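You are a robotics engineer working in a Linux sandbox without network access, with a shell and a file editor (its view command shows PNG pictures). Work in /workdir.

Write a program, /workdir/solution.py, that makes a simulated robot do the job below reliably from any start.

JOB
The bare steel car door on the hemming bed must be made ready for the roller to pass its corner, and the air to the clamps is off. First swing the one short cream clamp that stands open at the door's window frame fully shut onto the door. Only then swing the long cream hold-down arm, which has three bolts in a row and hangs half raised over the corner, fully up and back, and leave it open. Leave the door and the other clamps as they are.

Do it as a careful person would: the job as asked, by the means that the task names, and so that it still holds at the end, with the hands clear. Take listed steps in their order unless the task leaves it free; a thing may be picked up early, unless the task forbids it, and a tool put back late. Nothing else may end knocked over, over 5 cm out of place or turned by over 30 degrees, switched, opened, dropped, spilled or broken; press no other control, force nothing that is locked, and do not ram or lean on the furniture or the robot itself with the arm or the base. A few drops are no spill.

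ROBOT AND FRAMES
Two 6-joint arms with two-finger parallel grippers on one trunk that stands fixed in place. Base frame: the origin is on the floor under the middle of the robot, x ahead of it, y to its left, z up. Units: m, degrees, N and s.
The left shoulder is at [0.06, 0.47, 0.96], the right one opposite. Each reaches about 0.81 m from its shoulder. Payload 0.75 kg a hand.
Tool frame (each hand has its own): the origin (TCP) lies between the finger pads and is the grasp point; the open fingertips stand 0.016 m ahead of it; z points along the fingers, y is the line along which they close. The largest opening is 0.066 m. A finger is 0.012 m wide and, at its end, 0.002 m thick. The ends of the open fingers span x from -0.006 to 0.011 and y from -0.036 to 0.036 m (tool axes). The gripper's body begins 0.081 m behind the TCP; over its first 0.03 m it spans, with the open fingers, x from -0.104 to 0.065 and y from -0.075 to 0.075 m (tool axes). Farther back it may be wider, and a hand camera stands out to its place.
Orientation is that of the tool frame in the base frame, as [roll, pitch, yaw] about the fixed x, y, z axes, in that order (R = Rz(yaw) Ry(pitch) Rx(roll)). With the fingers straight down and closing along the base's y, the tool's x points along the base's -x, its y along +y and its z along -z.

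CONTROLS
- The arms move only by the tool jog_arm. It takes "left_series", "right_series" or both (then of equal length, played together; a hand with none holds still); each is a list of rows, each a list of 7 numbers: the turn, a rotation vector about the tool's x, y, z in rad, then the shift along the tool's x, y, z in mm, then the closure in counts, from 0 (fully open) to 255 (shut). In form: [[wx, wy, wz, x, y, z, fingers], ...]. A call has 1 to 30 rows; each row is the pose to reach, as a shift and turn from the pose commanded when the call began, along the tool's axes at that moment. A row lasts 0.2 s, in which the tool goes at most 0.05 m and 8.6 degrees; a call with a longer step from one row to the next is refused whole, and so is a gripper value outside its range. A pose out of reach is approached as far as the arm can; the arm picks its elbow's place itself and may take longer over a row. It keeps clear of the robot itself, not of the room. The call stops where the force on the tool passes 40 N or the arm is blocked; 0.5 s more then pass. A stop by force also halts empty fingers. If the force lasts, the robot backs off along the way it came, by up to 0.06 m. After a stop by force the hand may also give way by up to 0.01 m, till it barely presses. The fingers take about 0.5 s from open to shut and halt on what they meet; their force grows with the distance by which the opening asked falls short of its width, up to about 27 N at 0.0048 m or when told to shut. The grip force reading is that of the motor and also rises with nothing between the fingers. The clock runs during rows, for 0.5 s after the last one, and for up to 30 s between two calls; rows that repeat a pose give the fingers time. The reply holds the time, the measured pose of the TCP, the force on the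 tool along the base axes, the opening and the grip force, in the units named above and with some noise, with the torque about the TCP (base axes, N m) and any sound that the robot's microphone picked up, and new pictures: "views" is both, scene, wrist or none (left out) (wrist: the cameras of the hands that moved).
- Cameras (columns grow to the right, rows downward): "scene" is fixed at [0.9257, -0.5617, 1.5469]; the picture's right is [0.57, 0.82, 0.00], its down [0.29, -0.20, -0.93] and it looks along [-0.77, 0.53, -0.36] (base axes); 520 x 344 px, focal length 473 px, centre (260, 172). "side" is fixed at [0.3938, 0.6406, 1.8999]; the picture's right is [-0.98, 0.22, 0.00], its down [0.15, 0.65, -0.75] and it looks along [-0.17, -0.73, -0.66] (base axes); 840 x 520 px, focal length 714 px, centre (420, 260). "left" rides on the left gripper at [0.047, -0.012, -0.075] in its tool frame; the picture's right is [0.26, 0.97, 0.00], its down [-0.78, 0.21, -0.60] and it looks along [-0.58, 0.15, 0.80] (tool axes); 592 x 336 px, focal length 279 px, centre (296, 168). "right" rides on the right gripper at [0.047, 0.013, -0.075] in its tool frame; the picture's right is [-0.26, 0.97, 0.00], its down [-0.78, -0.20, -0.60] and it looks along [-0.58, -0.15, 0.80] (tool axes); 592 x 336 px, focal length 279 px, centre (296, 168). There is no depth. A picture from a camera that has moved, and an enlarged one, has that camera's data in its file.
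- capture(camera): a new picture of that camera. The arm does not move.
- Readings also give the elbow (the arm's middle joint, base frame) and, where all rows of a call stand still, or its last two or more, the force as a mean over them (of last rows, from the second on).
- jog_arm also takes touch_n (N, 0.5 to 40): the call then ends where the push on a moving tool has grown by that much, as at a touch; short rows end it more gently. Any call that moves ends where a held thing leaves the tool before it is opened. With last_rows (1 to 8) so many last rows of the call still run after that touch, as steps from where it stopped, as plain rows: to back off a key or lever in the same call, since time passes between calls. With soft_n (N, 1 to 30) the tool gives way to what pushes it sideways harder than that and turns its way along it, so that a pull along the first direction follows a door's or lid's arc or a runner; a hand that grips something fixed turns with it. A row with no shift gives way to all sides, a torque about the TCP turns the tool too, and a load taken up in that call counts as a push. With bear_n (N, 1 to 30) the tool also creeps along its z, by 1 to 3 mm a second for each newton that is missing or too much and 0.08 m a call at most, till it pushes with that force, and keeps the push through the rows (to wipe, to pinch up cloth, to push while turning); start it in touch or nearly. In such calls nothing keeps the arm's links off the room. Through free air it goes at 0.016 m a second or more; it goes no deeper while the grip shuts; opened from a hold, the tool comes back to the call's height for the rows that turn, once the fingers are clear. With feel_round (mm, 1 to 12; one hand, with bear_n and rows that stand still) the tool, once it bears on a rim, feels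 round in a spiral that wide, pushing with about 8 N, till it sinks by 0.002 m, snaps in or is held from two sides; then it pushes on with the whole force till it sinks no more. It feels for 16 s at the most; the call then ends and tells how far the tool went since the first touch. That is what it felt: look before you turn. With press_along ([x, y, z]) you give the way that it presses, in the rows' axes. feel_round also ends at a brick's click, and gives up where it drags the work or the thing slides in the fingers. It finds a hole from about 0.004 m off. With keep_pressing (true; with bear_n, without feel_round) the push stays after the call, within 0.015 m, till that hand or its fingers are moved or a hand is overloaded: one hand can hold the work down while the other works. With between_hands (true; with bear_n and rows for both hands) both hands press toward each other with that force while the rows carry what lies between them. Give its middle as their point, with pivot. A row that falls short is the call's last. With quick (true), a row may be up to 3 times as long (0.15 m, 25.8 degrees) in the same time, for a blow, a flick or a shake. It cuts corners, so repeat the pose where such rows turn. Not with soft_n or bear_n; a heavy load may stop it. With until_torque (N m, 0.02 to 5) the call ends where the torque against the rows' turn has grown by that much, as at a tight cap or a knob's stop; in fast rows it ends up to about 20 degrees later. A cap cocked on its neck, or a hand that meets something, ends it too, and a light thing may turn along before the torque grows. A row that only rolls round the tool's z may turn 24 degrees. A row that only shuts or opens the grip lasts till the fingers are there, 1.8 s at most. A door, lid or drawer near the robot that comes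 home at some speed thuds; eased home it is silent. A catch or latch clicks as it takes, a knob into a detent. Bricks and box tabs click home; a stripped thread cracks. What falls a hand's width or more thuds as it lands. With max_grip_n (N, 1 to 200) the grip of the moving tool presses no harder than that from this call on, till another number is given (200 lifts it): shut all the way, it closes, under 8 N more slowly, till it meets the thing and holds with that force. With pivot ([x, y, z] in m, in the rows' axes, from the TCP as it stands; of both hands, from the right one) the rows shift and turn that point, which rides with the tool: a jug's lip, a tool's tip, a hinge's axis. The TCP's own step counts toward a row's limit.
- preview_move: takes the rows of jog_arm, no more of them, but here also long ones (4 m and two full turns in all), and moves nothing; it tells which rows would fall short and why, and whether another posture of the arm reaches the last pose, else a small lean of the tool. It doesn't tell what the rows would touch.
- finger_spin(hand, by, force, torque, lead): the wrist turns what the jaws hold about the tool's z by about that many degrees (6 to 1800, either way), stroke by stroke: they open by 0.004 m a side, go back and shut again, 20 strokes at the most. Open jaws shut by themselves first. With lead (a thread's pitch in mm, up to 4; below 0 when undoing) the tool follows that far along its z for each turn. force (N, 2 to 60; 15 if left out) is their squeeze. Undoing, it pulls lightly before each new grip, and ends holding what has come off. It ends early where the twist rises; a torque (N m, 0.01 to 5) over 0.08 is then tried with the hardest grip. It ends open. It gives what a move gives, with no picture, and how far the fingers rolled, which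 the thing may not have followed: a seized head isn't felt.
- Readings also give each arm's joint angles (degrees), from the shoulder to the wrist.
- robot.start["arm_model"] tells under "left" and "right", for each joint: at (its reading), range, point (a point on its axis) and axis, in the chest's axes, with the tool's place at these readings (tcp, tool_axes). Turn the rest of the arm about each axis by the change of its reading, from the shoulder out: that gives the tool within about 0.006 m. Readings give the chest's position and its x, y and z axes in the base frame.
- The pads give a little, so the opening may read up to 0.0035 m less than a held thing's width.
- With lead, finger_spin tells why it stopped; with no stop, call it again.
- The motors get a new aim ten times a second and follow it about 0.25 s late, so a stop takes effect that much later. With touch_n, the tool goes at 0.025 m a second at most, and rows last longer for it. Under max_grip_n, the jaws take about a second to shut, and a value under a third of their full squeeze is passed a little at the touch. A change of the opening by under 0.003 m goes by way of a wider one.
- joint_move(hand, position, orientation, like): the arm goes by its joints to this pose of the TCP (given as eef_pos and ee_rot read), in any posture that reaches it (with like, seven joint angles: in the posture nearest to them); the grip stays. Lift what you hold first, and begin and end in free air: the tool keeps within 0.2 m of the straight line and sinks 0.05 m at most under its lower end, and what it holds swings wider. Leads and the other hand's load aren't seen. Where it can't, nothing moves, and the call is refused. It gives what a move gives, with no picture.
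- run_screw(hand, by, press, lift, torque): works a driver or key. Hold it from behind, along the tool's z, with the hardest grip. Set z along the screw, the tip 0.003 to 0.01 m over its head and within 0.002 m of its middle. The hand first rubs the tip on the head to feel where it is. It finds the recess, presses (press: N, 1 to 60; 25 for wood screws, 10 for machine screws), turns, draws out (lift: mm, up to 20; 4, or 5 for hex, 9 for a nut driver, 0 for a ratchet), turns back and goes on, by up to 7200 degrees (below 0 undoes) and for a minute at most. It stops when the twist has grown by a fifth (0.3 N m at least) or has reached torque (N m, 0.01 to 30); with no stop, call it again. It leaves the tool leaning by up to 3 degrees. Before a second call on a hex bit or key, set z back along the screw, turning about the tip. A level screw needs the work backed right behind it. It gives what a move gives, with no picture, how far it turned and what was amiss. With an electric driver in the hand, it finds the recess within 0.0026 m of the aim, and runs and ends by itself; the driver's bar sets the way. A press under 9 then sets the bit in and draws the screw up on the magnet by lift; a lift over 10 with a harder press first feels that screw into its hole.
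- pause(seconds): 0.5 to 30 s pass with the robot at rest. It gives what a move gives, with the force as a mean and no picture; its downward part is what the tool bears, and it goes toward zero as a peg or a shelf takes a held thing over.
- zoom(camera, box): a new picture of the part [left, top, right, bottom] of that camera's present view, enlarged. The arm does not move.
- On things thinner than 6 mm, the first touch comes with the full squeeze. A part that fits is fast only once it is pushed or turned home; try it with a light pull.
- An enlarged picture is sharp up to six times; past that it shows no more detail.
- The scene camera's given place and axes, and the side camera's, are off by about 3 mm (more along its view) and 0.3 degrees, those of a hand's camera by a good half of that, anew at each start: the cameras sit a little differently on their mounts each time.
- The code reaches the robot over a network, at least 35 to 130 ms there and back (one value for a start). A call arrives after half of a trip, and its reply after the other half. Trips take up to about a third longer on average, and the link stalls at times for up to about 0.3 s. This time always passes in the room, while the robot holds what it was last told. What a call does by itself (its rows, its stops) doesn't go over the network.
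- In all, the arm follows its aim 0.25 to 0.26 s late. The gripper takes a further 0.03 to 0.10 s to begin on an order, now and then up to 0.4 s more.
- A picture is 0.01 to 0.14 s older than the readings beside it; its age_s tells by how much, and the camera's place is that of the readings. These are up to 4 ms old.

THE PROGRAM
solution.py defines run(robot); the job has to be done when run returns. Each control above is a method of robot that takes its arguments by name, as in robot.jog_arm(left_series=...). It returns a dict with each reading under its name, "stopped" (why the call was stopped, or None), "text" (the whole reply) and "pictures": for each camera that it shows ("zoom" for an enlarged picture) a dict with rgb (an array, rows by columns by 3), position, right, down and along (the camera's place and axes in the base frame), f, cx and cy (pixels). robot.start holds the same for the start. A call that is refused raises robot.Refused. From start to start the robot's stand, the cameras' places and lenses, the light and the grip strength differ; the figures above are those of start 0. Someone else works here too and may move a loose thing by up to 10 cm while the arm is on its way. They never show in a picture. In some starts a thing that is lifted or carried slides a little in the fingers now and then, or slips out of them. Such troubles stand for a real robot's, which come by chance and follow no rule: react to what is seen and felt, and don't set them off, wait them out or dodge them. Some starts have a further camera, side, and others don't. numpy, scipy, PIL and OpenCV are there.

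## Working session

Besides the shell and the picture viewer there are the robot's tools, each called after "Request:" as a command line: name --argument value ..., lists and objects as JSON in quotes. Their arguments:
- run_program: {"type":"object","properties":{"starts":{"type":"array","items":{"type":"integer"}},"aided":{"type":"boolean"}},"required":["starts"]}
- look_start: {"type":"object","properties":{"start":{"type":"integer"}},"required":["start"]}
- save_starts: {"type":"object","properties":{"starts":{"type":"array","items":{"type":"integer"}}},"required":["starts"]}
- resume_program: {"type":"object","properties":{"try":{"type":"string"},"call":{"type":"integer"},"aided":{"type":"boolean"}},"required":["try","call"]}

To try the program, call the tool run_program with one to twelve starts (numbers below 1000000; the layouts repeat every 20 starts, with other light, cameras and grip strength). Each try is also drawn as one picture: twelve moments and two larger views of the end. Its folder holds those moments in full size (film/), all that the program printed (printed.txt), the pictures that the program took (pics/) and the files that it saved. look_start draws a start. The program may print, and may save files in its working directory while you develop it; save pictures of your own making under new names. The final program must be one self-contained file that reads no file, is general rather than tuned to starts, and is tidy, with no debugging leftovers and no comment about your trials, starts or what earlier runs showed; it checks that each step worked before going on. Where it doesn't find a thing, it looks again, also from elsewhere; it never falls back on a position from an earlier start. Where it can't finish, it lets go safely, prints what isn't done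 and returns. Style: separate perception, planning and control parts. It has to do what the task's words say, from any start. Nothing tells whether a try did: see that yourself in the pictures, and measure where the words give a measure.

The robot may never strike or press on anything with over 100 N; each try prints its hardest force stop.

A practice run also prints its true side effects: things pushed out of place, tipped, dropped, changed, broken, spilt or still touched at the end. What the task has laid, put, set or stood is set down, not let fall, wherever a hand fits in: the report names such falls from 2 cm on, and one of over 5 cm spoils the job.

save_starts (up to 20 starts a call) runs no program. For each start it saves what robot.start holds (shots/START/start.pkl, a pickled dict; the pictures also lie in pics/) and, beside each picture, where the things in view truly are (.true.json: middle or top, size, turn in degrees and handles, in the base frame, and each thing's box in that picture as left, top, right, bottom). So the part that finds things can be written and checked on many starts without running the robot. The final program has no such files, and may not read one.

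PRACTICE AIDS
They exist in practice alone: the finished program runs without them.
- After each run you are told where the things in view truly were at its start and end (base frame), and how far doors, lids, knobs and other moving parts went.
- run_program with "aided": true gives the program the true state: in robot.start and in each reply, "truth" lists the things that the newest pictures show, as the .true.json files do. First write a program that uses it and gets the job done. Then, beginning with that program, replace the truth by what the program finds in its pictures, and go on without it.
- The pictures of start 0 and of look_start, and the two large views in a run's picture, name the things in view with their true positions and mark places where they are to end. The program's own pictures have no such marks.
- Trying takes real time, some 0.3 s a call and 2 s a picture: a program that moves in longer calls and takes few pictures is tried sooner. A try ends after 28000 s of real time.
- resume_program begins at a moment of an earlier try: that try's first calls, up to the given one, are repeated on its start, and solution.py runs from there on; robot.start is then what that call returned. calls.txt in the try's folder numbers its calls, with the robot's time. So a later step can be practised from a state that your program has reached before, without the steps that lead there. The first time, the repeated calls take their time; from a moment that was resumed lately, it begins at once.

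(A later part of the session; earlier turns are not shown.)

```bash
cd /workdir; ls; ls dev runs; cat dev/part1.py; cat dev/model.py
```

```text
dev
pics
runs
shots
solution.py
start0
dev:
arm.pkl
ba.py
clamp.pkl
ctl.py
fit.py
geo.py
lib.py
model.py
part1.py
percep.py
t1.py
t2.py
tri1.py

runs:
002_start12
002_start2
002_start6
002_start7
003_start0
003_start11
003_start15
003_start16
003_start17
003_start18
003_start3
003_start5
004_start6
005_start1
"""Shut the open frame clamp on the hemming bed, then swing the long hold-down arm back.

Perception fits solid models of the clamps and of the hold-down arm to the edges in the
pictures. Planning lays tool paths round the hinges that were found. Control plays the
paths and checks every step by feel and by sight. Lengths are in m and angles in degrees,
except in the drawings of the parts, which are in mm.
"""
import itertools
from dataclasses import dataclass, replace

import cv2
import numpy as np
from numpy.linalg import inv, norm
from scipy.spatial.transform import Rotation

MM = 0.001
X, Y, Z = np.eye(3)


# ------------------------------------------------------------------------------ geometry

def frame(place=(0, 0, 0), axes=np.eye(3)):
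    pose = np.eye(4)
    pose[:3, :3], pose[:3, 3] = axes, place
    return pose


def turn(axis, degrees):
    return frame(axes=Rotation.from_rotvec(axis * np.radians(degrees)).as_matrix())


def roll_pitch_yaw(angles):
    return Rotation.from_euler("xyz", angles, degrees=True).as_matrix()


def rotation_vector(pose):
    return Rotation.from_matrix(pose[:3, :3]).as_rotvec()


def apply(pose, points):
    return points @ pose[:3, :3].T + pose[:3, 3]


def unit(vectors):
    return vectors / np.maximum(norm(vectors, axis=-1, keepdims=True), 1e-12)


def nudged(pose, shift, spin, centre):
    """The pose turned by a rotation vector (rad) about a point, and then shifted."""
    return frame(centre + shift, Rotation.from_rotvec(spin).as_matrix()) @ frame(-centre) @ pose


# ----------------------------------------------------------------- drawings of the parts

@dataclass(frozen=True)
class Prism:
    """A convex outline swept along a line. A smooth one shows only its silhouette."""
    outline: np.ndarray
    sweep: np.ndarray
    smooth: bool = False

    def placed(self, pose):
        return Prism(apply(pose, self.outline), pose[:3, :3] @ self.sweep, self.smooth)


def prism(outline, sweep, smooth=False):
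    return Prism(np.array(outline, float) * MM, np.array(sweep, float) * MM, smooth)


def block(xs, ys, zs):
    corners = [(xs[i], ys[j], zs[0]) for i, j in ((0, 0), (1, 0), (1, 1), (0, 1))]
    return prism(corners, (0, 0, zs[1] - zs[0]))


def rod(start, end, radius, sides=10):
    sweep = np.subtract(end, start)
    across = np.linalg.svd([sweep])[2][1:]
    angles = np.arange(sides) * 2 * np.pi / sides
    return prism(start + radius * np.c_[np.cos(angles), np.sin(angles)] @ across, sweep, True)


class Body:
    """Rigid prisms, with points every few mm along those edges that lie above a floor."""

    def __init__(self, prisms, floor=-np.inf, spacing=3 * MM):
        samples, planes = [], []
        for solid in prisms:
            near, count = solid.outline, len(solid.outline)
            far, after = near + solid.sweep, np.roll(near, -1, axis=0)
            cap = np.cross(near, after).sum(axis=0)
            normals = unit(np.vstack([np.cross(after - near, solid.sweep), cap, cap]))
            anchors = np.vstack([near, near[:1], far[:1]])
            middle = near.mean(axis=0) + solid.sweep / 2
            normals *= np.sign(((anchors - middle) * normals).sum(axis=1))[:, None]
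            planes.append(np.c_[normals, (normals * anchors).sum(axis=1)])
            for i in range(count):
                j = (i + 1) % count
                for a, b, other in ((near[i], near[j], count), (far[i], far[j], count + 1),
                                    (near[j], far[j], j)):
                    steps = max(1, int(norm(b - a) / spacing))
                    samples += [np.r_[a + (b - a) * (k + 0.5) / steps, unit(b - a), normals[i],
                                      normals[other], solid.smooth] for k in range(steps)]
        samples = np.array([s for s in samples if s[2] > floor])
        self.points, self.tangents = samples[:, :3], samples[:, 3:6]
        self.faces, self.smooth = samples[:, 6:12].reshape(-1, 2, 3), samples[:, 12] > 0
        self.planes = np.vstack(planes)
        self.first_plane = np.cumsum([0] + [len(p) for p in planes[:-1]])

    def edges_facing(self, eye):
        """The numbers of the edge points that face the eye, and which are on a silhouette."""
        facing = np.einsum("nkd,nd->nk", self.faces, eye - self.points) > 0
        silhouette = facing[:, 0] != facing[:, 1]
        shown = np.flatnonzero(silhouette | (facing[:, 0] & ~self.smooth))
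        return shown, silhouette[shown]

    def hides(self, eye, points):
        """Which of the points lie behind this body, seen from the eye."""
        rays = points - eye
        slope = self.planes[:, :3] @ rays.T + 1e-12
        crossing = (self.planes[:, 3] - 0.3 * MM - self.planes[:, :3] @ eye)[:, None] / slope
        enter = np.maximum.reduceat(np.where(slope < 0, crossing, 0), self.first_plane)
        leave = np.minimum.reduceat(np.where(slope > 0, crossing, 1), self.first_plane)
        return (enter < np.minimum(leave, 1)).any(axis=0)


@dataclass(frozen=True)
class Mechanism:
    """A lever on a hinge. In its frame y is the hinge, z is up and the shut lever lies
    along x. The mount is that frame on the bed."""
    name: str
    mount: np.ndarray
    stand: Body
    lever: Body
    travel: float
    likely_angles: tuple
    middle: np.ndarray
    radius: float


def swung(angle):
    return turn(-Y, angle)


def mount(place, heading):
    return frame(np.array(place) * MM) @ turn(Z, heading)


def short_clamp(name, place, heading):
    section = [(-12, 0), (-10, -2), (10, -2), (12, 0), (12, 18), (10, 20), (-10, 20), (-12, 18)]
    lever = [prism([(-11, y, z) for y, z in section], (114.5, 0, 0), smooth=True),
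             rod((0, -11.5, 0), (0, 11.5, 0), 14.5, sides=14),
             rod((89.5, 0, -2), (89.5, 0, -18), 10.5)]
    lever += [rod((x, 0, 20), (x, 0, 22.5), 6) for x in (59.5, 89.5)]
    cheek = [(25.5, -40), (25.5, 3.5), (10.5, 17), (-14.5, 14.5), (-30, -40)]
    stand = []
    for side in (-1, 1):
        stand += [prism([(x, 15.5 * side, z) for x, z in cheek], (0, 14 * side, 0)),
                  rod((0, 29.5 * side, 0), (0, 37.5 * side, 0), 10.2),
                  rod((0, 37.5 * side, 0), (0, 42 * side, 0), 5.9),
                  block((35.5, 52.5), (41.5 * side, 60 * side), (-40, -18)),
                  rod((43.7, 51 * side, -18), (43.7, 51 * side, -16), 5.2)]
    return Mechanism(name, mount(place, heading), Body(stand, floor=-30 * MM), Body(lever),
                     travel=100, likely_angles=(0, 100), middle=np.array([10, 0, 25]) * MM, radius=0.09)


PLATE = frame(np.array([193, -73.4, 77.7]) * MM, roll_pitch_yaw((-90, -5.6, -23.6)))


def hold_down_arm():
    plate = [prism([(71.5, -11, 0), (61, 30, 0), (-149, 49.5, 0), (-127.5, -26.5, 0)], (0, 0, -17.5)),
             block((-63, 11.5), (-9.5, 16), (0, 27.5)),
             rod((34.5, 31, -15), (27.5, 102, -14), 11.5)]
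    plate += [rod((x, -0.5, 27.5), (x, -0.5, 31.5), 11.5) for x in (-2.5, -29.3, -56.1)]
    knee = [(124, 22), (81, 95), (65, 94.5), (-18, 19), (7.5, -20.5)]
    lever = [solid.placed(PLATE) for solid in plate]
    lever += [prism([(x, -1.5, z) for x, z in knee], (0, -16, 0))]
    stand = [rod((0, -1.5, 0), (0, 43, 0), 11.7),
             block((45, 75.5), (33, 48), (2, 32)),
             rod((60.3, 48, 17), (60.3, 52, 17), 8.5),
             block((-25.5, 32.5), (-31.5, -20), (-70, 16)),
             rod((0, -31.5, 0), (0, -36, 0), 11.9),
             block((3, 51), (16, 32.5), (-70, 0))]
    return Mechanism("long hold-down arm", mount((0, 0, 0), 90), Body(stand, floor=-50 * MM),
                     Body(lever), travel=95, likely_angles=(35, 41, 47, 53, 59, 65), middle=np.array([20, -40, 110]) * MM, radius=0.18)


def open_fingers():
    """The room that the open fingers take up, in the tool frame."""
    return Body([prism([(-9, 31 * side, 18), (-9, 38 * side, 18), (-9, 75 * side, -40),
                        (-9, 31 * side, -70)], (23, 0, 0)) for side in (-1, 1)]
                + [prism([(14, 31 * side, 18), (14, 38 * side, 18), (14, 75 * side, -40),
                          (14, 31 * side, -70)], (6, 0, -20)) for side in (-1, 1)])


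HOLD_DOWN = hold_down_arm()
CLAMPS = [short_clamp("pillar clamp", (-3, 337.7, -32), -14.5),
          short_clamp("roof edge clamp", (113, 620, -31), -32.7),
          short_clamp("frame clamp", (321, 865, -22), -44.6)]
FINGERS = open_fingers()

BED_ROOM = (0.25, -0.45, 1.0), (0.6, -0.05, 1.2)
BED_HEADINGS = (-12, -6, 0, 6, 12)
```

```bash
cd /workdir; cat dev/percep.py; cat dev/ctl.py; cat dev/lib.py; cat dev/t1.py dev/t2.py
```

```text
# ---------------------------------------------------------------------------- perception

DIRECTIONS = 12


@dataclass(frozen=True)
class Edges:
    """Model edge points in the base frame. on_lever marks those that swing."""
    points: np.ndarray
    tangents: np.ndarray
    weights: np.ndarray
    on_lever: np.ndarray

    def __getitem__(self, chosen):
        return Edges(self.points[chosen], self.tangents[chosen], self.weights[chosen],
                     self.on_lever[chosen])


@dataclass(frozen=True)
class Sighting:
    """A mechanism's hinge frame and lever angle, and how well its parts met the picture."""
    hinge: np.ndarray
    angle: float
    lever_match: float = 0.0
    stand_match: float = 0.0


class View:
    """A picture with its camera. For a hand's camera, tool is that hand's pose as read."""

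    def __init__(self, picture, tool=None):
        self.eye = np.array(picture["position"], float)
        self.axes = np.array([picture[key] for key in ("right", "down", "along")], float)
        self.focal, self.centre = picture["f"], np.array([picture["cx"], picture["cy"]])
        self.size = np.array(picture["rgb"].shape[1::-1])
        self.tone = cv2.GaussianBlur(np.log(picture["rgb"].astype(np.float32) + 25), (0, 0), 0.8)
        self.tool = tool
        self._edge_maps = {}

    def depth(self, points):
        return (points - self.eye) @ self.axes[2]

    def project(self, points):
        local = (points - self.eye) @ self.axes.T
        return self.centre + self.focal * local[..., :2] / np.maximum(local[..., 2:], 1e-3)

    def contains(self, pixels, margin=2):
        return ((pixels > margin) & (pixels < self.size - margin)).all(axis=-1)

    def edges(self, mechanism, hinge, angle, every=1):
        """The mechanism's edges that this camera would see."""
        bodies = [(mechanism.stand, hinge), (mechanism.lever, hinge @ swung(angle))]
        columns = []
        for body, pose in bodies:
            shown, silhouette = (a[::every] for a in body.edges_facing(apply(inv(pose), self.eye)))
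            columns.append((apply(pose, body.points[shown]), body.tangents[shown] @ pose[:3, :3].T,
                            np.where(silhouette, 1, 0.4), np.full(len(shown), body is mechanism.lever)))
        edges = Edges(*map(np.concatenate, zip(*columns)))
        for body, pose in bodies + ([] if self.tool is None else [(FINGERS, self.tool)]):
            back = inv(pose)
            edges = edges[~body.hides(apply(back, self.eye), apply(back, edges.points))]
        return edges[self.depth(edges.points) > 0.02]

    def trace(self, edges):
        """Where the edges fall in the picture, and their normals there."""
        pixels = self.project(edges.points)
        along = unit(self.project(edges.points + edges.tangents * 1e-4) - pixels)
        return pixels, along[:, ::-1] * (1, -1)

    def edge_map(self, blur, border):
        """For each direction, how much more of an edge a pixel is than its surroundings."""
        if (blur, border) not in self._edge_maps:
            dx, dy = (cv2.Sobel(self.tone, -1, *order).mean(axis=2) / 4 for order in ((1, 0), (0, 1)))
            size, heading = np.hypot(dx, dy), np.arctan2(dy, dx)
            maps = []
            for k in range(DIRECTIONS):
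                edge = size / (size + 0.1) * np.cos(heading - k * np.pi / DIRECTIONS) ** 10
                edge = cv2.GaussianBlur(edge, (0, 0), blur) - cv2.GaussianBlur(edge, (0, 0), 4 * blur)
                maps.append(np.pad(edge, border))
            self._edge_maps[blur, border] = np.array(maps, np.float32)
        return self._edge_maps[blur, border]

    def votes(self, edges, reach, blur):
        """How well the edges meet the picture for every slide of up to reach pixels."""
        pixels, normals = self.trace(edges)
        near = self.contains(pixels, -reach + 1)
        width = 2 * reach + 1
        windows = np.lib.stride_tricks.sliding_window_view(
            self.edge_map(blur, 2 * reach + 1), (width, width), axis=(1, 2))
        direction = np.round(np.arctan2(*normals[near].T[::-1]) * DIRECTIONS / np.pi).astype(int)
        column, row = np.floor(pixels[near]).astype(int).T + reach + 1
        return np.tensordot(edges.weights[near].astype(np.float32),
                            windows[direction % DIRECTIONS, row, column], axes=1)

    def ray(self, pixel):
        return unit(np.r_[(pixel - self.centre) / self.focal, 1] @ self.axes)

    def slid(self, pose, point, pixels):
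        """The pose turned about the camera so that the point slides by so many pixels."""
        spin = np.cross(unit(point - self.eye), self.ray(self.project(point) + pixels))
        return nudged(pose, 0, spin, self.eye)

    def nearest_edges(self, pixels, normals, reach):
        """The distance along each normal to the likeliest edge, and that edge's strength."""
        steps = np.arange(-reach - 1, reach + 1.01, 0.5)
        line = pixels[:, None] - 0.5 + normals[:, None] * steps[:, None]
        profile = 0
        for aside in (-1.2, 0, 1.2):
            spots = (line + aside * (normals[:, ::-1] * (1, -1))[:, None]).astype(np.float32)
            profile = profile + cv2.remap(self.tone, spots, None, cv2.INTER_LINEAR,
                                          borderMode=cv2.BORDER_REPLICATE) / 3
        slope = norm(profile[:, 2:] - profile[:, :-2], axis=2)
        before, here, after = slope[:, :-2], slope[:, 1:-1], slope[:, 2:]
        strength = np.where((here >= after) & (here > before), here / (here + 0.06), 0)
        best = np.arange(len(pixels)), (strength * np.exp(-(steps[2:-2] / reach) ** 2)).argmax(axis=1)
        fraction = (before - after)[best] / np.minimum((before - 2 * here + after)[best], -1e-6) / 4
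        return steps[2:-2][best[1]] + np.clip(fraction, -0.25, 0.25), strength[best]


def peak(votes):
    """The best score in a table of votes, and its slide in pixels."""
    row, column = np.unravel_index(votes.argmax(), votes.shape)
    return float(votes[row, column]), np.array([column, row]) - len(votes) // 2


def fit(view, mechanism, start, expected, spread):
    """Pull the model onto the picture's edges. The hinge frame may leave the expected one
    by about spread: (m, degrees), turned about the TCP, or about the hinge itself."""
    centre = (expected if view.tool is None else view.tool)[:3, 3]
    stiffness = 1 / np.r_[[spread[0]] * 3, [np.radians(spread[1])] * 3, 1.0] ** 2
    hinge, angle = start.hinge, start.angle
    for reach in (6, 6, 5, 4, 3, 3, 2, 2):
        edges = view.edges(mechanism, hinge, angle)
        edges = edges[view.contains(view.project(edges.points))]
        if len(edges.points) < 30:
            return Sighting(hinge, angle)
        pixels, normals = view.trace(edges)
        miss, strength = view.nearest_edges(pixels, normals, reach)
        pull = (normals @ view.axes[:2] * view.focal
                - (normals * (pixels - view.centre)).sum(axis=1)[:, None] * view.axes[2])
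        pull /= view.depth(edges.points)[:, None]
        swing = np.cross(-hinge[:3, 1], edges.points - hinge[:3, 3]) * edges.on_lever[:, None]
        slopes = np.c_[pull, np.cross(edges.points - centre, pull), (pull * swing).sum(axis=1)]
        weights = edges.weights * strength / (1 + (miss / (0.35 * reach)) ** 2) / 9
        strayed = hinge @ inv(expected)
        offset = np.r_[apply(strayed, centre) - centre, rotation_vector(strayed), 0]
        step = np.linalg.solve(slopes.T @ (slopes * weights[:, None]) + np.diag(stiffness),
                               slopes.T @ (weights * miss) - stiffness * offset)
        hinge, angle = nudged(hinge, step[:3], step[3:6], centre), angle + np.degrees(step[6])
    met = edges.weights * strength * np.exp(-(miss / 1.5) ** 2)
    return Sighting(hinge, angle, *(met[part].sum() / max(edges.weights[part].sum(), 40)
                                    for part in (edges.on_lever, ~edges.on_lever)))


def sight(view, mechanism, expected, angles, spread):
    """Find a mechanism near its expected hinge frame, with the lever near one of the angles."""
    middle = apply(expected, mechanism.middle)
    distance, ray = norm(middle - view.eye), unit(middle - view.eye)
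    reach = int(min(70, 2 * view.focal * (spread[0] / distance + np.radians(spread[2])) + 4))
    rolls = np.radians([-1.3 * spread[1], 0, 1.3 * spread[1]] if spread[1] > 2 else [0])
    depths = [-1.3 * spread[0], 0, 1.3 * spread[0]] if spread[0] > 0.02 * distance else [0]
    blur = max(1.0, 1.2 * MM * view.focal / distance)
    guesses = []
    for roll, deeper, angle in itertools.product(rolls, depths, angles):
        hinge = nudged(expected, deeper * ray, roll * ray, middle)
        score, slide = peak(view.votes(view.edges(mechanism, hinge, angle, 2), reach, blur))
        guesses.append((score, Sighting(view.slid(hinge, middle, slide), angle)))
    guesses.sort(key=lambda guess: -guess[0])
    fits = [fit(view, mechanism, guess, expected, spread) for _, guess in guesses[:4]]
    return max(fits, key=lambda found: 2 * found.lever_match + found.stand_match)


def try_bed(view, mark, heading, reach, slack):
    """Score the bed with its mark at a place, free to slide in the picture, each mechanism
    with a few pixels of slack. Gives the score, the place slid to, and the heading."""
    bed = bed_at(mark, heading)
    votes = np.zeros((2 * reach + 1,) * 2, np.float32)
    for mechanism in [HOLD_DOWN] + CLAMPS:
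        hinge = bed @ mechanism.mount
        if view.contains(view.project(hinge[:3, 3]), -2 * reach):
            tables = [view.votes(view.edges(mechanism, hinge, angle, 3), reach, 0.4 + 0.3 * slack)
                      for angle in mechanism.likely_angles]
            votes += cv2.dilate(np.max(tables, axis=0), np.ones((2 * slack + 1,) * 2))
    score, slide = peak(votes)
    return score, view.eye + norm(mark - view.eye) * view.ray(view.project(mark) + slide), heading


def bed_at(mark, heading):
    """The bed's pose, given its mark: the middle of the hold-down arm."""
    return frame(mark) @ turn(Z, heading) @ frame(-apply(HOLD_DOWN.mount, HOLD_DOWN.middle))


def propose_beds(view, count=3):
    """The likeliest poses of the bed, from a search of all the room that the arms reach."""
    reach = 32
    pixels = itertools.product(*(np.arange(reach, side + reach, 2 * reach) for side in view.size))
    rough = []
    for pixel, distance in itertools.product(pixels, np.geomspace(0.2, 2.5, 30)):
        mark = view.eye + distance * view.ray(np.array(pixel))
        if norm(mark - np.clip(mark, *BED_ROOM)) < reach * distance / view.focal:
            rough += [try_bed(view, mark, heading, reach, 3) for heading in BED_HEADINGS]
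    fine = []
    while rough and len(fine) < count:
        _, mark, heading = max(rough, key=by_score)
        rough = [r for r in rough if norm(view.project(r[1]) - view.project(mark)) > 12]
        fine.append(max((try_bed(view, view.eye + scale * (mark - view.eye), heading + veer, 8, 1)
                         for scale in np.arange(0.88, 1.13, 0.02) for veer in np.arange(-6, 7, 3)),
                        key=by_score))
    return [(s,bed_at(mark, heading)) for s, mark, heading in sorted(fine, key=by_score, reverse=True)]


def by_score(entry):
    return entry[0]
import numpy as np, pickle
from scipy.spatial.transform import Rotation as Ro
np.set_printoptions(precision=1,suppress=True,linewidth=200)
def unit(v): v=np.asarray(v,float); return v/np.linalg.norm(v)
def pose(R=np.eye(3),p=(0,0,0)):
    T=np.eye(4);T[:3,:3]=R;T[:3,3]=p;return T
def turn(ax,deg): return pose(Ro.from_rotvec(unit(ax)*np.radians(deg)).as_matrix())
def shift(*p): return pose(p=np.ravel(p))
inv=np.linalg.inv
def rv(T): return Ro.from_matrix(T[:3,:3]).as_rotvec()
def line(A,B,mm=30,deg=6):
    w=rv(inv(A)@B); n=int(max(1,np.ceil(np.linalg.norm(B[:3,3]-A[:3,3])*1000/mm),np.ceil(np.degrees(np.linalg.norm(w))/deg)))
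    return [pose(A[:3,:3]@Ro.from_rotvec(w*t).as_matrix(),A[:3,3]*(1-t)+B[:3,3]*t) for t in np.arange(1,n+1)/n]
class Hand:
    def __init__(s,robot,name):
        s.robot=robot;s.n=name;s.r=robot.start;s.cmd=s.read();s.grip=0;s.calls=0
    def read(s): return pose(Ro.from_euler('xyz',s.r[s.n+'_ee_rot'],degrees=True).as_matrix(),s.r[s.n+'_eef_pos'])
    def go(s,path,tag='',**k):
        for i in range(0,len(path),30):
            part=path[i:i+30]; rows=[]
            for T in part:
                D=inv(s.cmd)@T; rows.append([*map(float,rv(D)),*map(float,D[:3,3]*1000),s.grip])
            s.r=s.robot.jog_arm(**{s.n+'_series':rows},**k)
            s.cmd=part[-1]
            M=s.read()
            tr={t['name'][:4]:t['now'] for t in s.r.get('truth',[]) if t['name'][:4] in('pill','long')}
            print(tag,'t%.1f'%s.r['time'],'at',M[:3,3]*1000,'err',(M[:3,3]-s.cmd[:3,3])*1000,np.degrees(rv(M@inv(s.cmd))),'F',np.array(s.r[s.n+'_contact_force']),'w',s.r[s.n+'_grip_width'],tr,s.r['stopped'] or '', [l for l in s.r['text'].split('\n') if not l.startswith(('left_','right_','time','chest','truth','left j','right j'))][:3])
            if s.r['stopped']: s.cmd=M; return False
        return True
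    def to(s,T,tag='',mm=30,deg=6,**k): return s.go(line(s.cmd,T,mm,deg),tag,**k)
def pitched(phi):
    c,s=np.cos(np.radians(phi)),np.sin(np.radians(phi))
    return np.array([[-s,0,c],[0,1,0],[-c,0,-s]])
import json, glob, numpy as np, cv2
OFF={}
for i in range(20):
    t=json.load(open(f'/workdir/shots/{i}/pics/000_scene.true.json'))['things']
    p=[x for x in t if x['name']=='long hold-down arm'][0]['pivot']
    OFF[i]=np.array(p)-[0.35,-0.277,1.004]
def load(path,start=None):
    d=json.load(open(path.replace('.png','.json')))
    for k in ('position','right','down','along'): d[k]=np.array(d[k],float)
    d['rgb']=cv2.imread(path)[:,:,::-1].copy()
    if start is not None: d['position']=d['position']-OFF[start%20]
    return d
def zoom(start,k):
    f=glob.glob(f'/workdir/runs/00[23]_start{start}/pics/00{k}_zoom.png')[0]
    return load(f,start)
def proj(c,P):
    d=np.asarray(P)-c['position']; z=d@c['along']
    return np.stack([c['cx']+c['f']*(d@c['right'])/z,c['cy']+c['f']*(d@c['down'])/z],-1)
def ray(c,uv):
    d=c['along']+c['right']*(uv[0]-c['cx'])/c['f']+c['down']*(uv[1]-c['cy'])/c['f']
    return d/np.linalg.norm(d)
def tri(obs):
    A=np.zeros((3,3));b=np.zeros(3)
    for c,uv in obs:
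        d=ray(c,uv);M=np.eye(3)-np.outer(d,d);A+=M;b+=M@c['position']
    X=np.linalg.solve(A,b)
    return X,[np.round(proj(c,X)-uv,1).tolist() for c,uv in obs]
import pickle,time
src=open('part1.py').read()+open('model.py').read()+open('percep.py').read()
exec(src)
np.set_printoptions(precision=1,suppress=True,linewidth=200)
from lib import OFF
def overlay(view,pic,m,s,im=None):
    im=cv2.resize(pic['rgb'][:,:,::-1],None,fx=1,fy=1) if im is None else im
    e=view.edges(m,s.hinge,s.angle)
    for (u,v),l in zip(view.project(e.points),e.on_lever): cv2.circle(im,(int(u),int(v)),0,(0,255,0) if l else (0,0,255),2)
    return im
if __name__=='__main__':
  ims=[]
  for run,st in(('004_start6',6),('005_start1',1)):
    bed=frame(np.array([0.35,-0.277,1.004])+OFF[st])
    for t,h,T,j,p in pickle.load(open(f'../runs/{run}/log.pkl','rb')):
        if t in('shutf','end','shut','r0'): continue
        m=CLAMPS[0] if h=='left' else HOLD_DOWN
        v=View(p,T); t0=time.time()
        angs=[100] if h=='left' else [56]
        if t=='check': angs=np.arange(0,101,10)
        if t in('open','back'): angs=[95]
        if t=='chk': angs=np.arange(50,96,5)
        s=sight(v,m,bed@m.mount,angs,(0.01,4,4))
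        true=bed@m.mount@inv(s.hinge)@T
        print(st,t,'ang %.1f m %.2f %.2f'%(s.angle,s.lever_match,s.stand_match),'dp',(true[:3,3]-T[:3,3])*1000,'dr',np.degrees(rotation_vector(true@inv(T))),'tool dp',(inv(T)@true)[:3,3]*1000,np.degrees(rotation_vector(inv(T)@true)),'%.1fs'%(time.time()-t0))
        im=overlay(v,p,m,s)
        if t in('look','r1'):
            g=np.stack(np.meshgrid(np.arange(0,592,6),np.arange(0,336,6)),-1).reshape(-1,2)
            P=v.eye+np.c_[(g-v.centre)/v.focal,np.ones(len(g))]@v.axes
            for u in g[FINGERS.hides(apply(inv(T),v.eye),apply(inv(T),P))]: cv2.circle(im,tuple(map(int,u)),1,(255,100,0),-1)
        if (st,t) in((6,'look'),(6,'check'),(1,'r1'),(1,'r2'),(1,'chk'),(6,'r3')): ims.append(im)
  cv2.imwrite('/tmp/a.png',np.vstack([np.hstack(ims[i:i+3]) for i in (0,3)]))
from t1 import *
import sys
from multiprocessing import Pool
cv2.setNumThreads(1)
def one(i):
    s=pickle.load(open(f'../shots/{i}/start.pkl','rb')); t0=time.time()
    v=View(s['pictures'][sys.argv[1]]); B=propose_beds(v)
    true=np.array([0.35,-0.277,1.004])+OFF[i%20]
    return f"{i} %.1fs "%(time.time()-t0)+' '.join('%.1f'%b[0] for b in B)+f" err {(B[0][1][:3,3]-true)*1000} yaw {np.degrees(rotation_vector(B[0][1]))[2]:.0f}"
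with Pool(2) as p:
    for r in p.imap(one,list(range(20))+list(range(100,120))): print(r,flush=True)
```

```bash
cd /workdir; cat solution.py
```

```text
import numpy as np, pickle
from scipy.spatial.transform import Rotation as Ro
np.set_printoptions(precision=1,suppress=True,linewidth=200)
def unit(v): v=np.asarray(v,float); return v/np.linalg.norm(v)
def pose(R=np.eye(3),p=(0,0,0)):
    T=np.eye(4);T[:3,:3]=R;T[:3,3]=p;return T
def turn(ax,deg): return pose(Ro.from_rotvec(unit(ax)*np.radians(deg)).as_matrix())
def shift(*p): return pose(p=np.ravel(p))
inv=np.linalg.inv
def rv(T): return Ro.from_matrix(T[:3,:3]).as_rotvec()
def line(A,B,mm=30,deg=6):
    w=rv(inv(A)@B); n=int(max(1,np.ceil(np.linalg.norm(B[:3,3]-A[:3,3])*1000/mm),np.ceil(np.degrees(np.linalg.norm(w))/deg)))
    return [pose(A[:3,:3]@Ro.from_rotvec(w*t).as_matrix(),A[:3,3]*(1-t)+B[:3,3]*t) for t in np.arange(1,n+1)/n]
class Hand:
    def __init__(s,robot,name):
        s.robot=robot;s.n=name;s.r=robot.start;s.cmd=s.read();s.grip=0;s.calls=0
    def read(s): return pose(Ro.from_euler('xyz',s.r[s.n+'_ee_rot'],degrees=True).as_matrix(),s.r[s.n+'_eef_pos'])
    def go(s,path,tag='',**k):
        for i in range(0,len(path),30):
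            part=path[i:i+30]; rows=[]
            for T in part:
                D=inv(s.cmd)@T; rows.append([*map(float,rv(D)),*map(float,D[:3,3]*1000),s.grip])
            s.r=s.robot.jog_arm(**{s.n+'_series':rows},**k)
            s.cmd=part[-1]
            M=s.read()
            tr={t['name'][:4]:t['now'] for t in s.r.get('truth',[]) if t['name'][:4] in('pill','long')}
            print(tag,'t%.1f'%s.r['time'],'at',M[:3,3]*1000,'err',(M[:3,3]-s.cmd[:3,3])*1000,np.degrees(rv(M@inv(s.cmd))),'F',np.array(s.r[s.n+'_contact_force']),'w',s.r[s.n+'_grip_width'],tr,s.r['stopped'] or '', [l for l in s.r['text'].split('\n') if not l.startswith(('left_','right_','time','chest','truth','left j','right j'))][:3])
            if s.r['stopped']: s.cmd=M; return False
        return True
    def to(s,T,tag='',mm=30,deg=6,**k): return s.go(line(s.cmd,T,mm,deg),tag,**k)
def pitched(phi):
    c,s=np.cos(np.radians(phi)),np.sin(np.radians(phi))
    return np.array([[-s,0,c],[0,1,0],[-c,0,-s]])
FRAME= [[0.39840187269210764, 0.038951496439539886, -0.916383505286156], [0.4293674342337239, 0.8749459901263646, 0.22385960060123408], [0.8105057398038403, -0.4826513185384619, 0.3318556168849847]]
def run(robot):
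    P={t['name']:t for t in robot.start['truth']}
    A=shift(P['long hold-down arm']['pivot'])
    R=Hand(robot,'right')
    log=[]
    def snap(h,tag):
        r=robot.capture(camera=h.n); log.append((tag,h.n,h.read(),h.r[h.n+'_joint angles'],r['pictures'][h.n])); print(tag,h.r[h.n+'_joint angles'])
    u,v,n=F=np.array(FRAME).T
    o=np.array([73.4,43.5,203.4])/1000
    G=A@pose(np.c_[-u,v,-n],o+u*-0.02+v*0.0034+n*0.024)
    if np.linalg.det(G[:3,:3])<0: G[:3,1]*=-1
    R.to(A@pose(pitched(65),(-0.16,-0.1,0.23)),'r0')
    R.to(A@pose(pitched(65),(-0.15,0.03,0.20)),'r1');snap(R,'r1')
    R.to(G@shift(0,0,-0.07)@turn([0,1,0],25),'r2');snap(R,'r2')
    R.to(G@shift(0,0,-0.04),'r3',mm=10)
    R.to(G,'g',mm=8);snap(R,'g')
    R.grip=255; R.go([G]*3,'shut',max_grip_n=15); snap(R,'shut')
    a=0
    while a<45:
        ok=R.go([A@turn([1,0,0],b)@inv(A)@G for b in np.arange(a+1.5,a+7.6,1.5)],f'a{56+a+7.5}',views='scene'); a+=7.5
        if not ok: break
    snap(R,'end')
    R.to(A@turn([1,0,0],39)@inv(A)@G,'relax',views='scene')
    R.grip=0; R.go([R.cmd]*3,'open',views='scene'); snap(R,'open')
    R.to(R.cmd@shift(0,0,-0.06),'back',mm=10,views='scene');snap(R,'back')
    R.to(A@pose(pitched(65),(-0.15,-0.05,0.20)),'chk',views='scene');snap(R,'chk')
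    r=robot.pause(seconds=30)
    pickle.dump(log,open('log.pkl','wb'))
```

View /workdir/start0/pics/000_side.png

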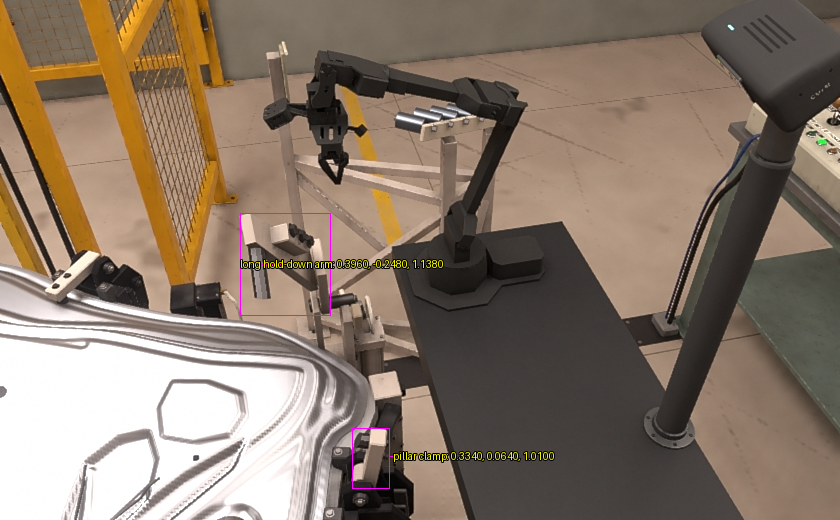

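```bash
cd /workdir; cat runs/004_start6/printed.txt | cut -c1-260; echo; cat runs/005_start1/printed.txt | cut -c1-260; cat shots/0/pics/000_scene.true.json | head -c 2500
```

```text
over t3.2 at [ 244.8   89.3 1134.1] err [-0.5  3.  -2.9] [ 0.9  0.2 -0. ] F [-3.5 14.6 -9.7] w 0.0661 {'pill': 100.0, 'long': 56.0}  ["left joints allow a turn about the tool's z of: [230.0, -110.0]"]
over [74.1, 4.6, 0.0, 73.7, -21.4, 89.4, 57.1]
look t4.6 at [ 245.4   83.7 1051.4] err [ 0.1 -2.6 -5.6] [ 1.2 -0.  -0.2] F [  2.7 -11.    6.2] w 0.0661 {'pill': 100.0, 'long': 56.0}  ["left joints allow a turn about the tool's z of: [230.0, -110.0]"]
look [74.3, 4.7, 0.0, 89.3, -22.5, 75.0, 63.1]
pre t5.7 at [ 274.3   77.2 1046.5] err [-0.9 -1.4 -3.4] [ 0.8  0.3 -0. ] F [ 0.9 -7.2  5.6] w 0.0661 {'pill': 100.0, 'long': 56.0}  ["left joints allow a turn about the tool's z of: [240.0, -100.0]"]
pre [74.1, 4.7, 0.0, 93.5, -32.4, 66.8, 68.4]
shut t7.4 at [ 275.8   77.  1046.6] err [ 0.6 -1.6 -3.3] [ 0.8 -0.2 -0. ] F [ 1.4 -5.6  4.8] w 0.0 {'pill': 100.0, 'long': 56.0}  ["left joints allow a turn about the tool's z of: [240.0, -100.0]"]
shutf [74.1, 4.7, 0.0, 93.7, -33.0, 66.6, 68.6]
touch t9.5 at [ 305.6   72.8 1053. ] err [-2.   2.6 -2.8] [ 0.7 -0.1  0.1] F [-6.4 13.8 -5.8] w 0.0 {'pill': 100.0, 'long': 56.0}  ["left joints allow a turn about the tool's z of: [230.0, -110.0]"]
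a87.5 t11.1 at [ 315.1   65.8 1057.6] err [-8.3 -0.3 -4. ] [ 0.7  0.6 -0.4] F [-13.2  19.   -7.7] w 0.0 {'pill': 94.6, 'long': 56.0}  ["left joints allow a turn about the tool's z of: [230.0, -110.0]"]
a75.0 t12.7 at [ 332.1   61.1 1061.2] err [-7.8 -0.7 -2.7] [ 0.6  0.1 -0.2] F [-13.2  18.   -6.4] w 0.0 {'pill': 80.9, 'long': 55.9}  ["left joints allow a turn about the tool's z of: [230.0, -120.0]"]
a62.5 t14.3 at [ 350.5   56.3 1061.1] err [-6.1 -1.2 -1.4] [ 0.3 -0.1 -0.4] F [-13.1  17.3  -6. ] w 0.0 {'pill': 66.6, 'long': 55.9}  ["left joints allow a turn about the tool's z of: [220.0, -120.0]"]
a50.0 t15.9 at [ 367.1   51.8 1056.9] err [-5.4 -1.6 -0.6] [ 0.6  0.1 -0.4] F [-13.7  18.3  -6.3] w 0.0 {'pill': 53.7, 'long': 55.9}  ["left joints allow a turn about the tool's z of: [220.0, -120.0]"]
a37.5 t17.5 at [ 381.4   47.6 1049.5] err [-5.5 -2.1  0.3] [ 0.5  0.  -0.6] F [-14.1  17.6  -7.1] w 0.0 {'pill': 41.2, 'long': 55.8}  ["left joints allow a turn about the tool's z of: [220.0, -120.0]"]
a25.0 t19.1 at [ 393.9   44.2 1039.1] err [-5.4 -2.3  1.1] [ 0.1 -0.3 -0.3] F [-12.8  15.2  -3.6] w 0.0 {'pill': 28.9, 'long': 55.8}  ["left joints allow a turn about the tool's z of: [220.0, -130.0]"]
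a12.5 t20.7 at [ 404.9   41.3 1026.4] err [-4.1 -2.7  2.1] [ 0.2 -0.4 -0.6] F [-13.6  16.1  -4.6] w 0.0 {'pill': 15.4, 'long': 55.7}  ["left joints allow a turn about the tool's z of: [210.0, -130.0]"]
a0.0 t22.4 at [ 413.2   39.4 1011.8] err [-2.4 -2.9  2.9] [-0.1 -0.3 -0.5] F [-13.3  16.9  -3.5] w 0.0 {'pill': 1.5, 'long': 55.7}  ["left joints allow a turn about the tool's z of: [210.0, -130.0]"]
a-12.5 t24.0 at [ 414.8   38.9 1009.9] err [-4.  -2.5 17.4] [-0.9 -1.4 -0.3] F [-13.4  14.5   8.3] w 0.0 {'pill': 0.1, 'long': 55.6}  ["left joints allow a turn about the tool's z of: [210.0, -130.0]"]
end [54.8, 30.6, 0.0, 57.4, -12.4, 76.7, 41.3]
up t26.1 at [ 418.3   42.2 1048.4] err [-0.5  0.8 -4.1] [ 0.7 -0.2  0.2] F [-15.7  23.2 -11.8] w 0.0 {'pill': 0.1, 'long': 55.6}  ["left joints allow a turn about the tool's z of: [210.0, -130.0]"]
check t27.5 at [ 312.4   66.6 1058. ] err [  4.1  -3.4 -14. ] [1.7 0.2 0.1] F [  9.8 -19.    6. ] w 0.0659 {'pill': 0.1, 'long': 55.6}  ["left joints allow a turn about the tool's z of: [220.0, -120.0]"]
check [62.9, 17.4, 0.0, 68.3, -11.8, 86.0, 48.2]
away t30.0 at [ 310.3  316.1 1150.7] err [ 2.  -3.9 -1.3] [0.4 0.  0.1] F [ 8.8 -6.8  7.4] w 0.0659 {'pill': 0.1, 'long': 55.6}  ["left joints allow a turn about the tool's z of: [190.0, -150.0]"]
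r0 t31.8 at [ 190.5 -373.5 1230.6] err [ 0.5  3.5 -3.4] [-0.9  0.2 -0. ] F [  1.1   0.6 -10.2] w 0.0661 {'pill': 0.1, 'long': 55.6}  ["right joints allow a turn about the tool's z of: [120.0, -220.0]"]
r0 [64.7, -37.0, 0.0, 90.9, -24.8, 113.6, 51.9]
r1 t33.5 at [ 207.3 -259.  1211.6] err [-2.7 -2.  -2.4] [-1.  -0.   0.1] F [ -1.   -8.7 -11.5] w 0.0661 {'pill': 0.1, 'long': 55.6}  ["right joints allow a turn about the tool's z of: [100.0, -240.0]"]
r1 [77.5, -21.5, 0.0, 87.1, -30.6, 105.7, 66.3]
r2 t35.8 at [ 307.5 -213.  1227.9] err [-3.6  0.6  0.5] [0.3 0.3 0.1] F [-0.5  2.9  6.7] w 0.0661 {'pill': 0.1, 'long': 55.6}  ["right joints allow a turn about the tool's z of: [120.0, -230.0]"]
r2 [77.9, -9.4, 0.0, 93.8, -70.5, 93.3, 54.6]
r3 t37.5 at [ 353.1 -225.7 1212.7] err [-3.8 -0.9  1.9] [-0.2 -0.3  0.1] F [-1.3  2.8  7.5] w 0.0661 {'pill': 0.1, 'long': 55.6}  ["right joints allow a turn about the tool's z of: [120.0, -230.0]"]
r3 [69.2, -9.4, 0.0, 97.0, -70.6, 84.2, 54.5]

r0 t1.8 at [ 239.3 -329.3 1230.1] err [-0.7 -2.3 -3.9] [-0.4 -0.   0.1] F [ -3.8  -6.7 -14.3] w 0.0659 {'pill': 100.0, 'long': 56.0}  []
r1 t3.4 at [ 248.1 -199.4 1200.3] err [-1.9 -2.4 -3.7] [-0.8 -0.   0.1] F [ -4.3 -12.7 -12.1] w 0.0659 {'pill': 100.0, 'long': 56.0}  []
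r1 [69.1, -8.3, 0.0, 75.6, -24.1, 102.9, 61.3]
r2 t5.2 at [ 376.4 -167.2 1217.7] err [-3.   0.9 -3. ] [-0.4  0.2  0. ] F [-10.9 -18.7 -14.8] w 0.0659 {'pill': 100.0, 'long': 56.0}  []
r2 [64.1, 17.5, 0.0, 49.3, -53.3, 108.1, 34.8]
r3 t6.8 at [ 407.5 -165.5 1198.1] err [  0.6   9.3 -12.7] [-1.9  1.3 -0.1] F [ 7.6 18.6  6. ] w 0.0659 {'pill': 100.0, 'long': 56.0}  []
g t8.4 at [ 441.4 -181.6 1196.8] err [-2.2  2.1 -0.7] [-0.5  0.1 -0.2] F [2.4 5.9 6.2] w 0.0659 {'pill': 100.0, 'long': 56.0}  []
g [59.3, 5.7, 0.0, 82.3, -69.3, 75.0, 51.0]
shut t11.6 at [ 442.8 -182.8 1195.9] err [-0.8  0.9 -1.6] [-0.8 -0.2 -0.2] F [-3.1 -4.7  0.9] w 0.0282 {'pill': 100.0, 'long': 55.0}  []
shut [59.1, 5.7, 0.0, 82.7, -69.7, 74.8, 51.2]
a63.5 t13.8 at [ 441.4 -188.8 1193.5] err [-2.2 20.6 -8. ] [-2.7 -0.3  2.5] F [13.9 30.7 12.2] w 0.0291 {'pill': 100.0, 'long': 55.7}  []
a71.0 t15.4 at [ 441.2 -217.  1197. ] err [-2.4 18.3 -5.1] [-1.9 -0.2  2.2] F [ 6.6 23.6 10.6] w 0.029 {'pill': 100.0, 'long': 64.0}  []
a78.5 t17.0 at [ 441.2 -250.  1196.6] err [-2.4 11.1 -2.7] [-1.3 -0.1  1.2] F [ 4.3 15.4 11. ] w 0.0284 {'pill': 100.0, 'long': 73.7}  []
a86.0 t18.5 at [ 441.7 -279.3 1191.5] err [-1.9  7.  -1.7] [-0.7  0.2  0.4] F [-0.4 11.1  8.1] w 0.0281 {'pill': 100.0, 'long': 82.4}  []
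a93.5 t20.2 at [ 442.4 -308.6 1181.9] err [-1.2  1.9 -2. ] [-0.1  0.4 -0.2] F [-1.4  6.8  7.9] w 0.028 {'pill': 100.0, 'long': 91.6}  []
a101.0 t21.8 at [ 443.2 -320.9 1176.3] err [-0.4 12.3  4.9] [-0.5 -1.1  1.9] F [12.5 20.1 14.9] w 0.029 {'pill': 100.0, 'long': 95.0}  []
end [32.7, -23.1, 0.0, 114.5, -48.9, 32.8, 71.4]
relax t22.9 at [ 441.9 -318.8 1176.8] err [-1.7 -3.6 -4.8] [ 0.7  0.5 -1. ] F [ -9.7 -12.5  -6.6] w 0.0282 {'pill': 100.0, 'long': 95.0}  []
open t24.2 at [ 441.4 -315.2 1179.4] err [-2.2 -0.  -2.2] [-0.1  0.2 -0.4] F [-7.4 -6.7 -7.6] w 0.0661 {'pill': 100.0, 'long': 95.0}  []
open [36.9, -21.0, 0.0, 111.3, -52.9, 41.4, 71.5]
back t26.1 at [ 392.1 -312.5 1201.2] err [ 3.5  4.8 -4.3] [-0.7  0.3 -0.1] F [10.8  7.   6.7] w 0.0661 {'pill': 100.0, 'long': 95.0}  []
back [45.4, -27.5, 0.0, 112.0, -53.6, 51.6, 71.4]
chk t28.3 at [ 248.  -276.7 1203.2] err [-2.   0.3 -0.8] [-0.4 -0.7  0. ] F [ -3.1  -8.6 -13.2] w 0.0661 {'pill': 100.0, 'long': 95.0}  []
chk [62.4, -21.6, 0.0, 87.5, -23.1, 100.8, 55.2]
{"time_s": 0.0, "things": [{"name": "pillar clamp", "centre": [0.334, 0.064, 1.01], "handles": [[0.323, 0.066, 1.044]], "moves": "turns", "axis": [-0.25, -0.97, 0.0], "pivot": [0.347, 0.06, 0.972], "now": 100.0, "shut_open": [0.0, 100.0], "box": [339, 235, 359, 294]}, {"name": "long hold-down arm", "centre": [0.396, -0.248, 1.138], "handles": [[0.405, -0.257, 1.171]], "moves": "turns", "axis": [1.0, 0.0, 0.0], "pivot": [0.35, -0.277, 1.004], "now": 56.0, "shut_open": [0.0, 95.0], "box": [180, 205, 322, 344]}, {"name": "roof edge clamp", "centre": [0.496, 0.322, 0.979], "handles": [[0.527, 0.303, 0.984]], "moves": "turns", "axis": [-0.54, -0.84, 0.0], "pivot": [0.463, 0.343, 0.973], "now": -0.2, "shut_open": [0.0, 100.0], "box": [473, 258, 514, 301]}, {"name": "left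 guide roller", "centre": [0.15, 0.775, 0.993], "moves": "turns", "axis": [-0.24, -0.95, -0.19], "pivot": [0.15, 0.775, 0.993], "now": -0.0, "shut_open": [0.0, 360.0], "box": [459, 168, 478, 182]}, {"name": "left guide roller", "centre": [0.09, 0.75, 0.982], "moves": "turns", "axis": [-0.24, -0.95, -0.19], "pivot": [0.09, 0.75, 0.982], "now": 0.0, "shut_open": [0.0, 360.0], "box": [442, 168, 456, 180]}, {"name": "left guide roller", "centre": [0.03, 0.744, 0.974], "moves": "turns", "axis": [-0.24, -0.95, -0.19], "pivot": [0.03, 0.744, 0.974], "now": 0.0, "shut_open": [0.0, 360.0], "box": [421, 166, 438, 172]}, {"name": "frame clamp", "centre": [0.699, 0.56, 0.988], "handles": [[0.724, 0.535, 0.993]], "moves": "turns", "axis": [-0.7, -0.71, 0.0], "pivot": [0.671, 0.588, 0.982], "now": -0.2, "shut_open": [0.0, 100.0]}]}
```

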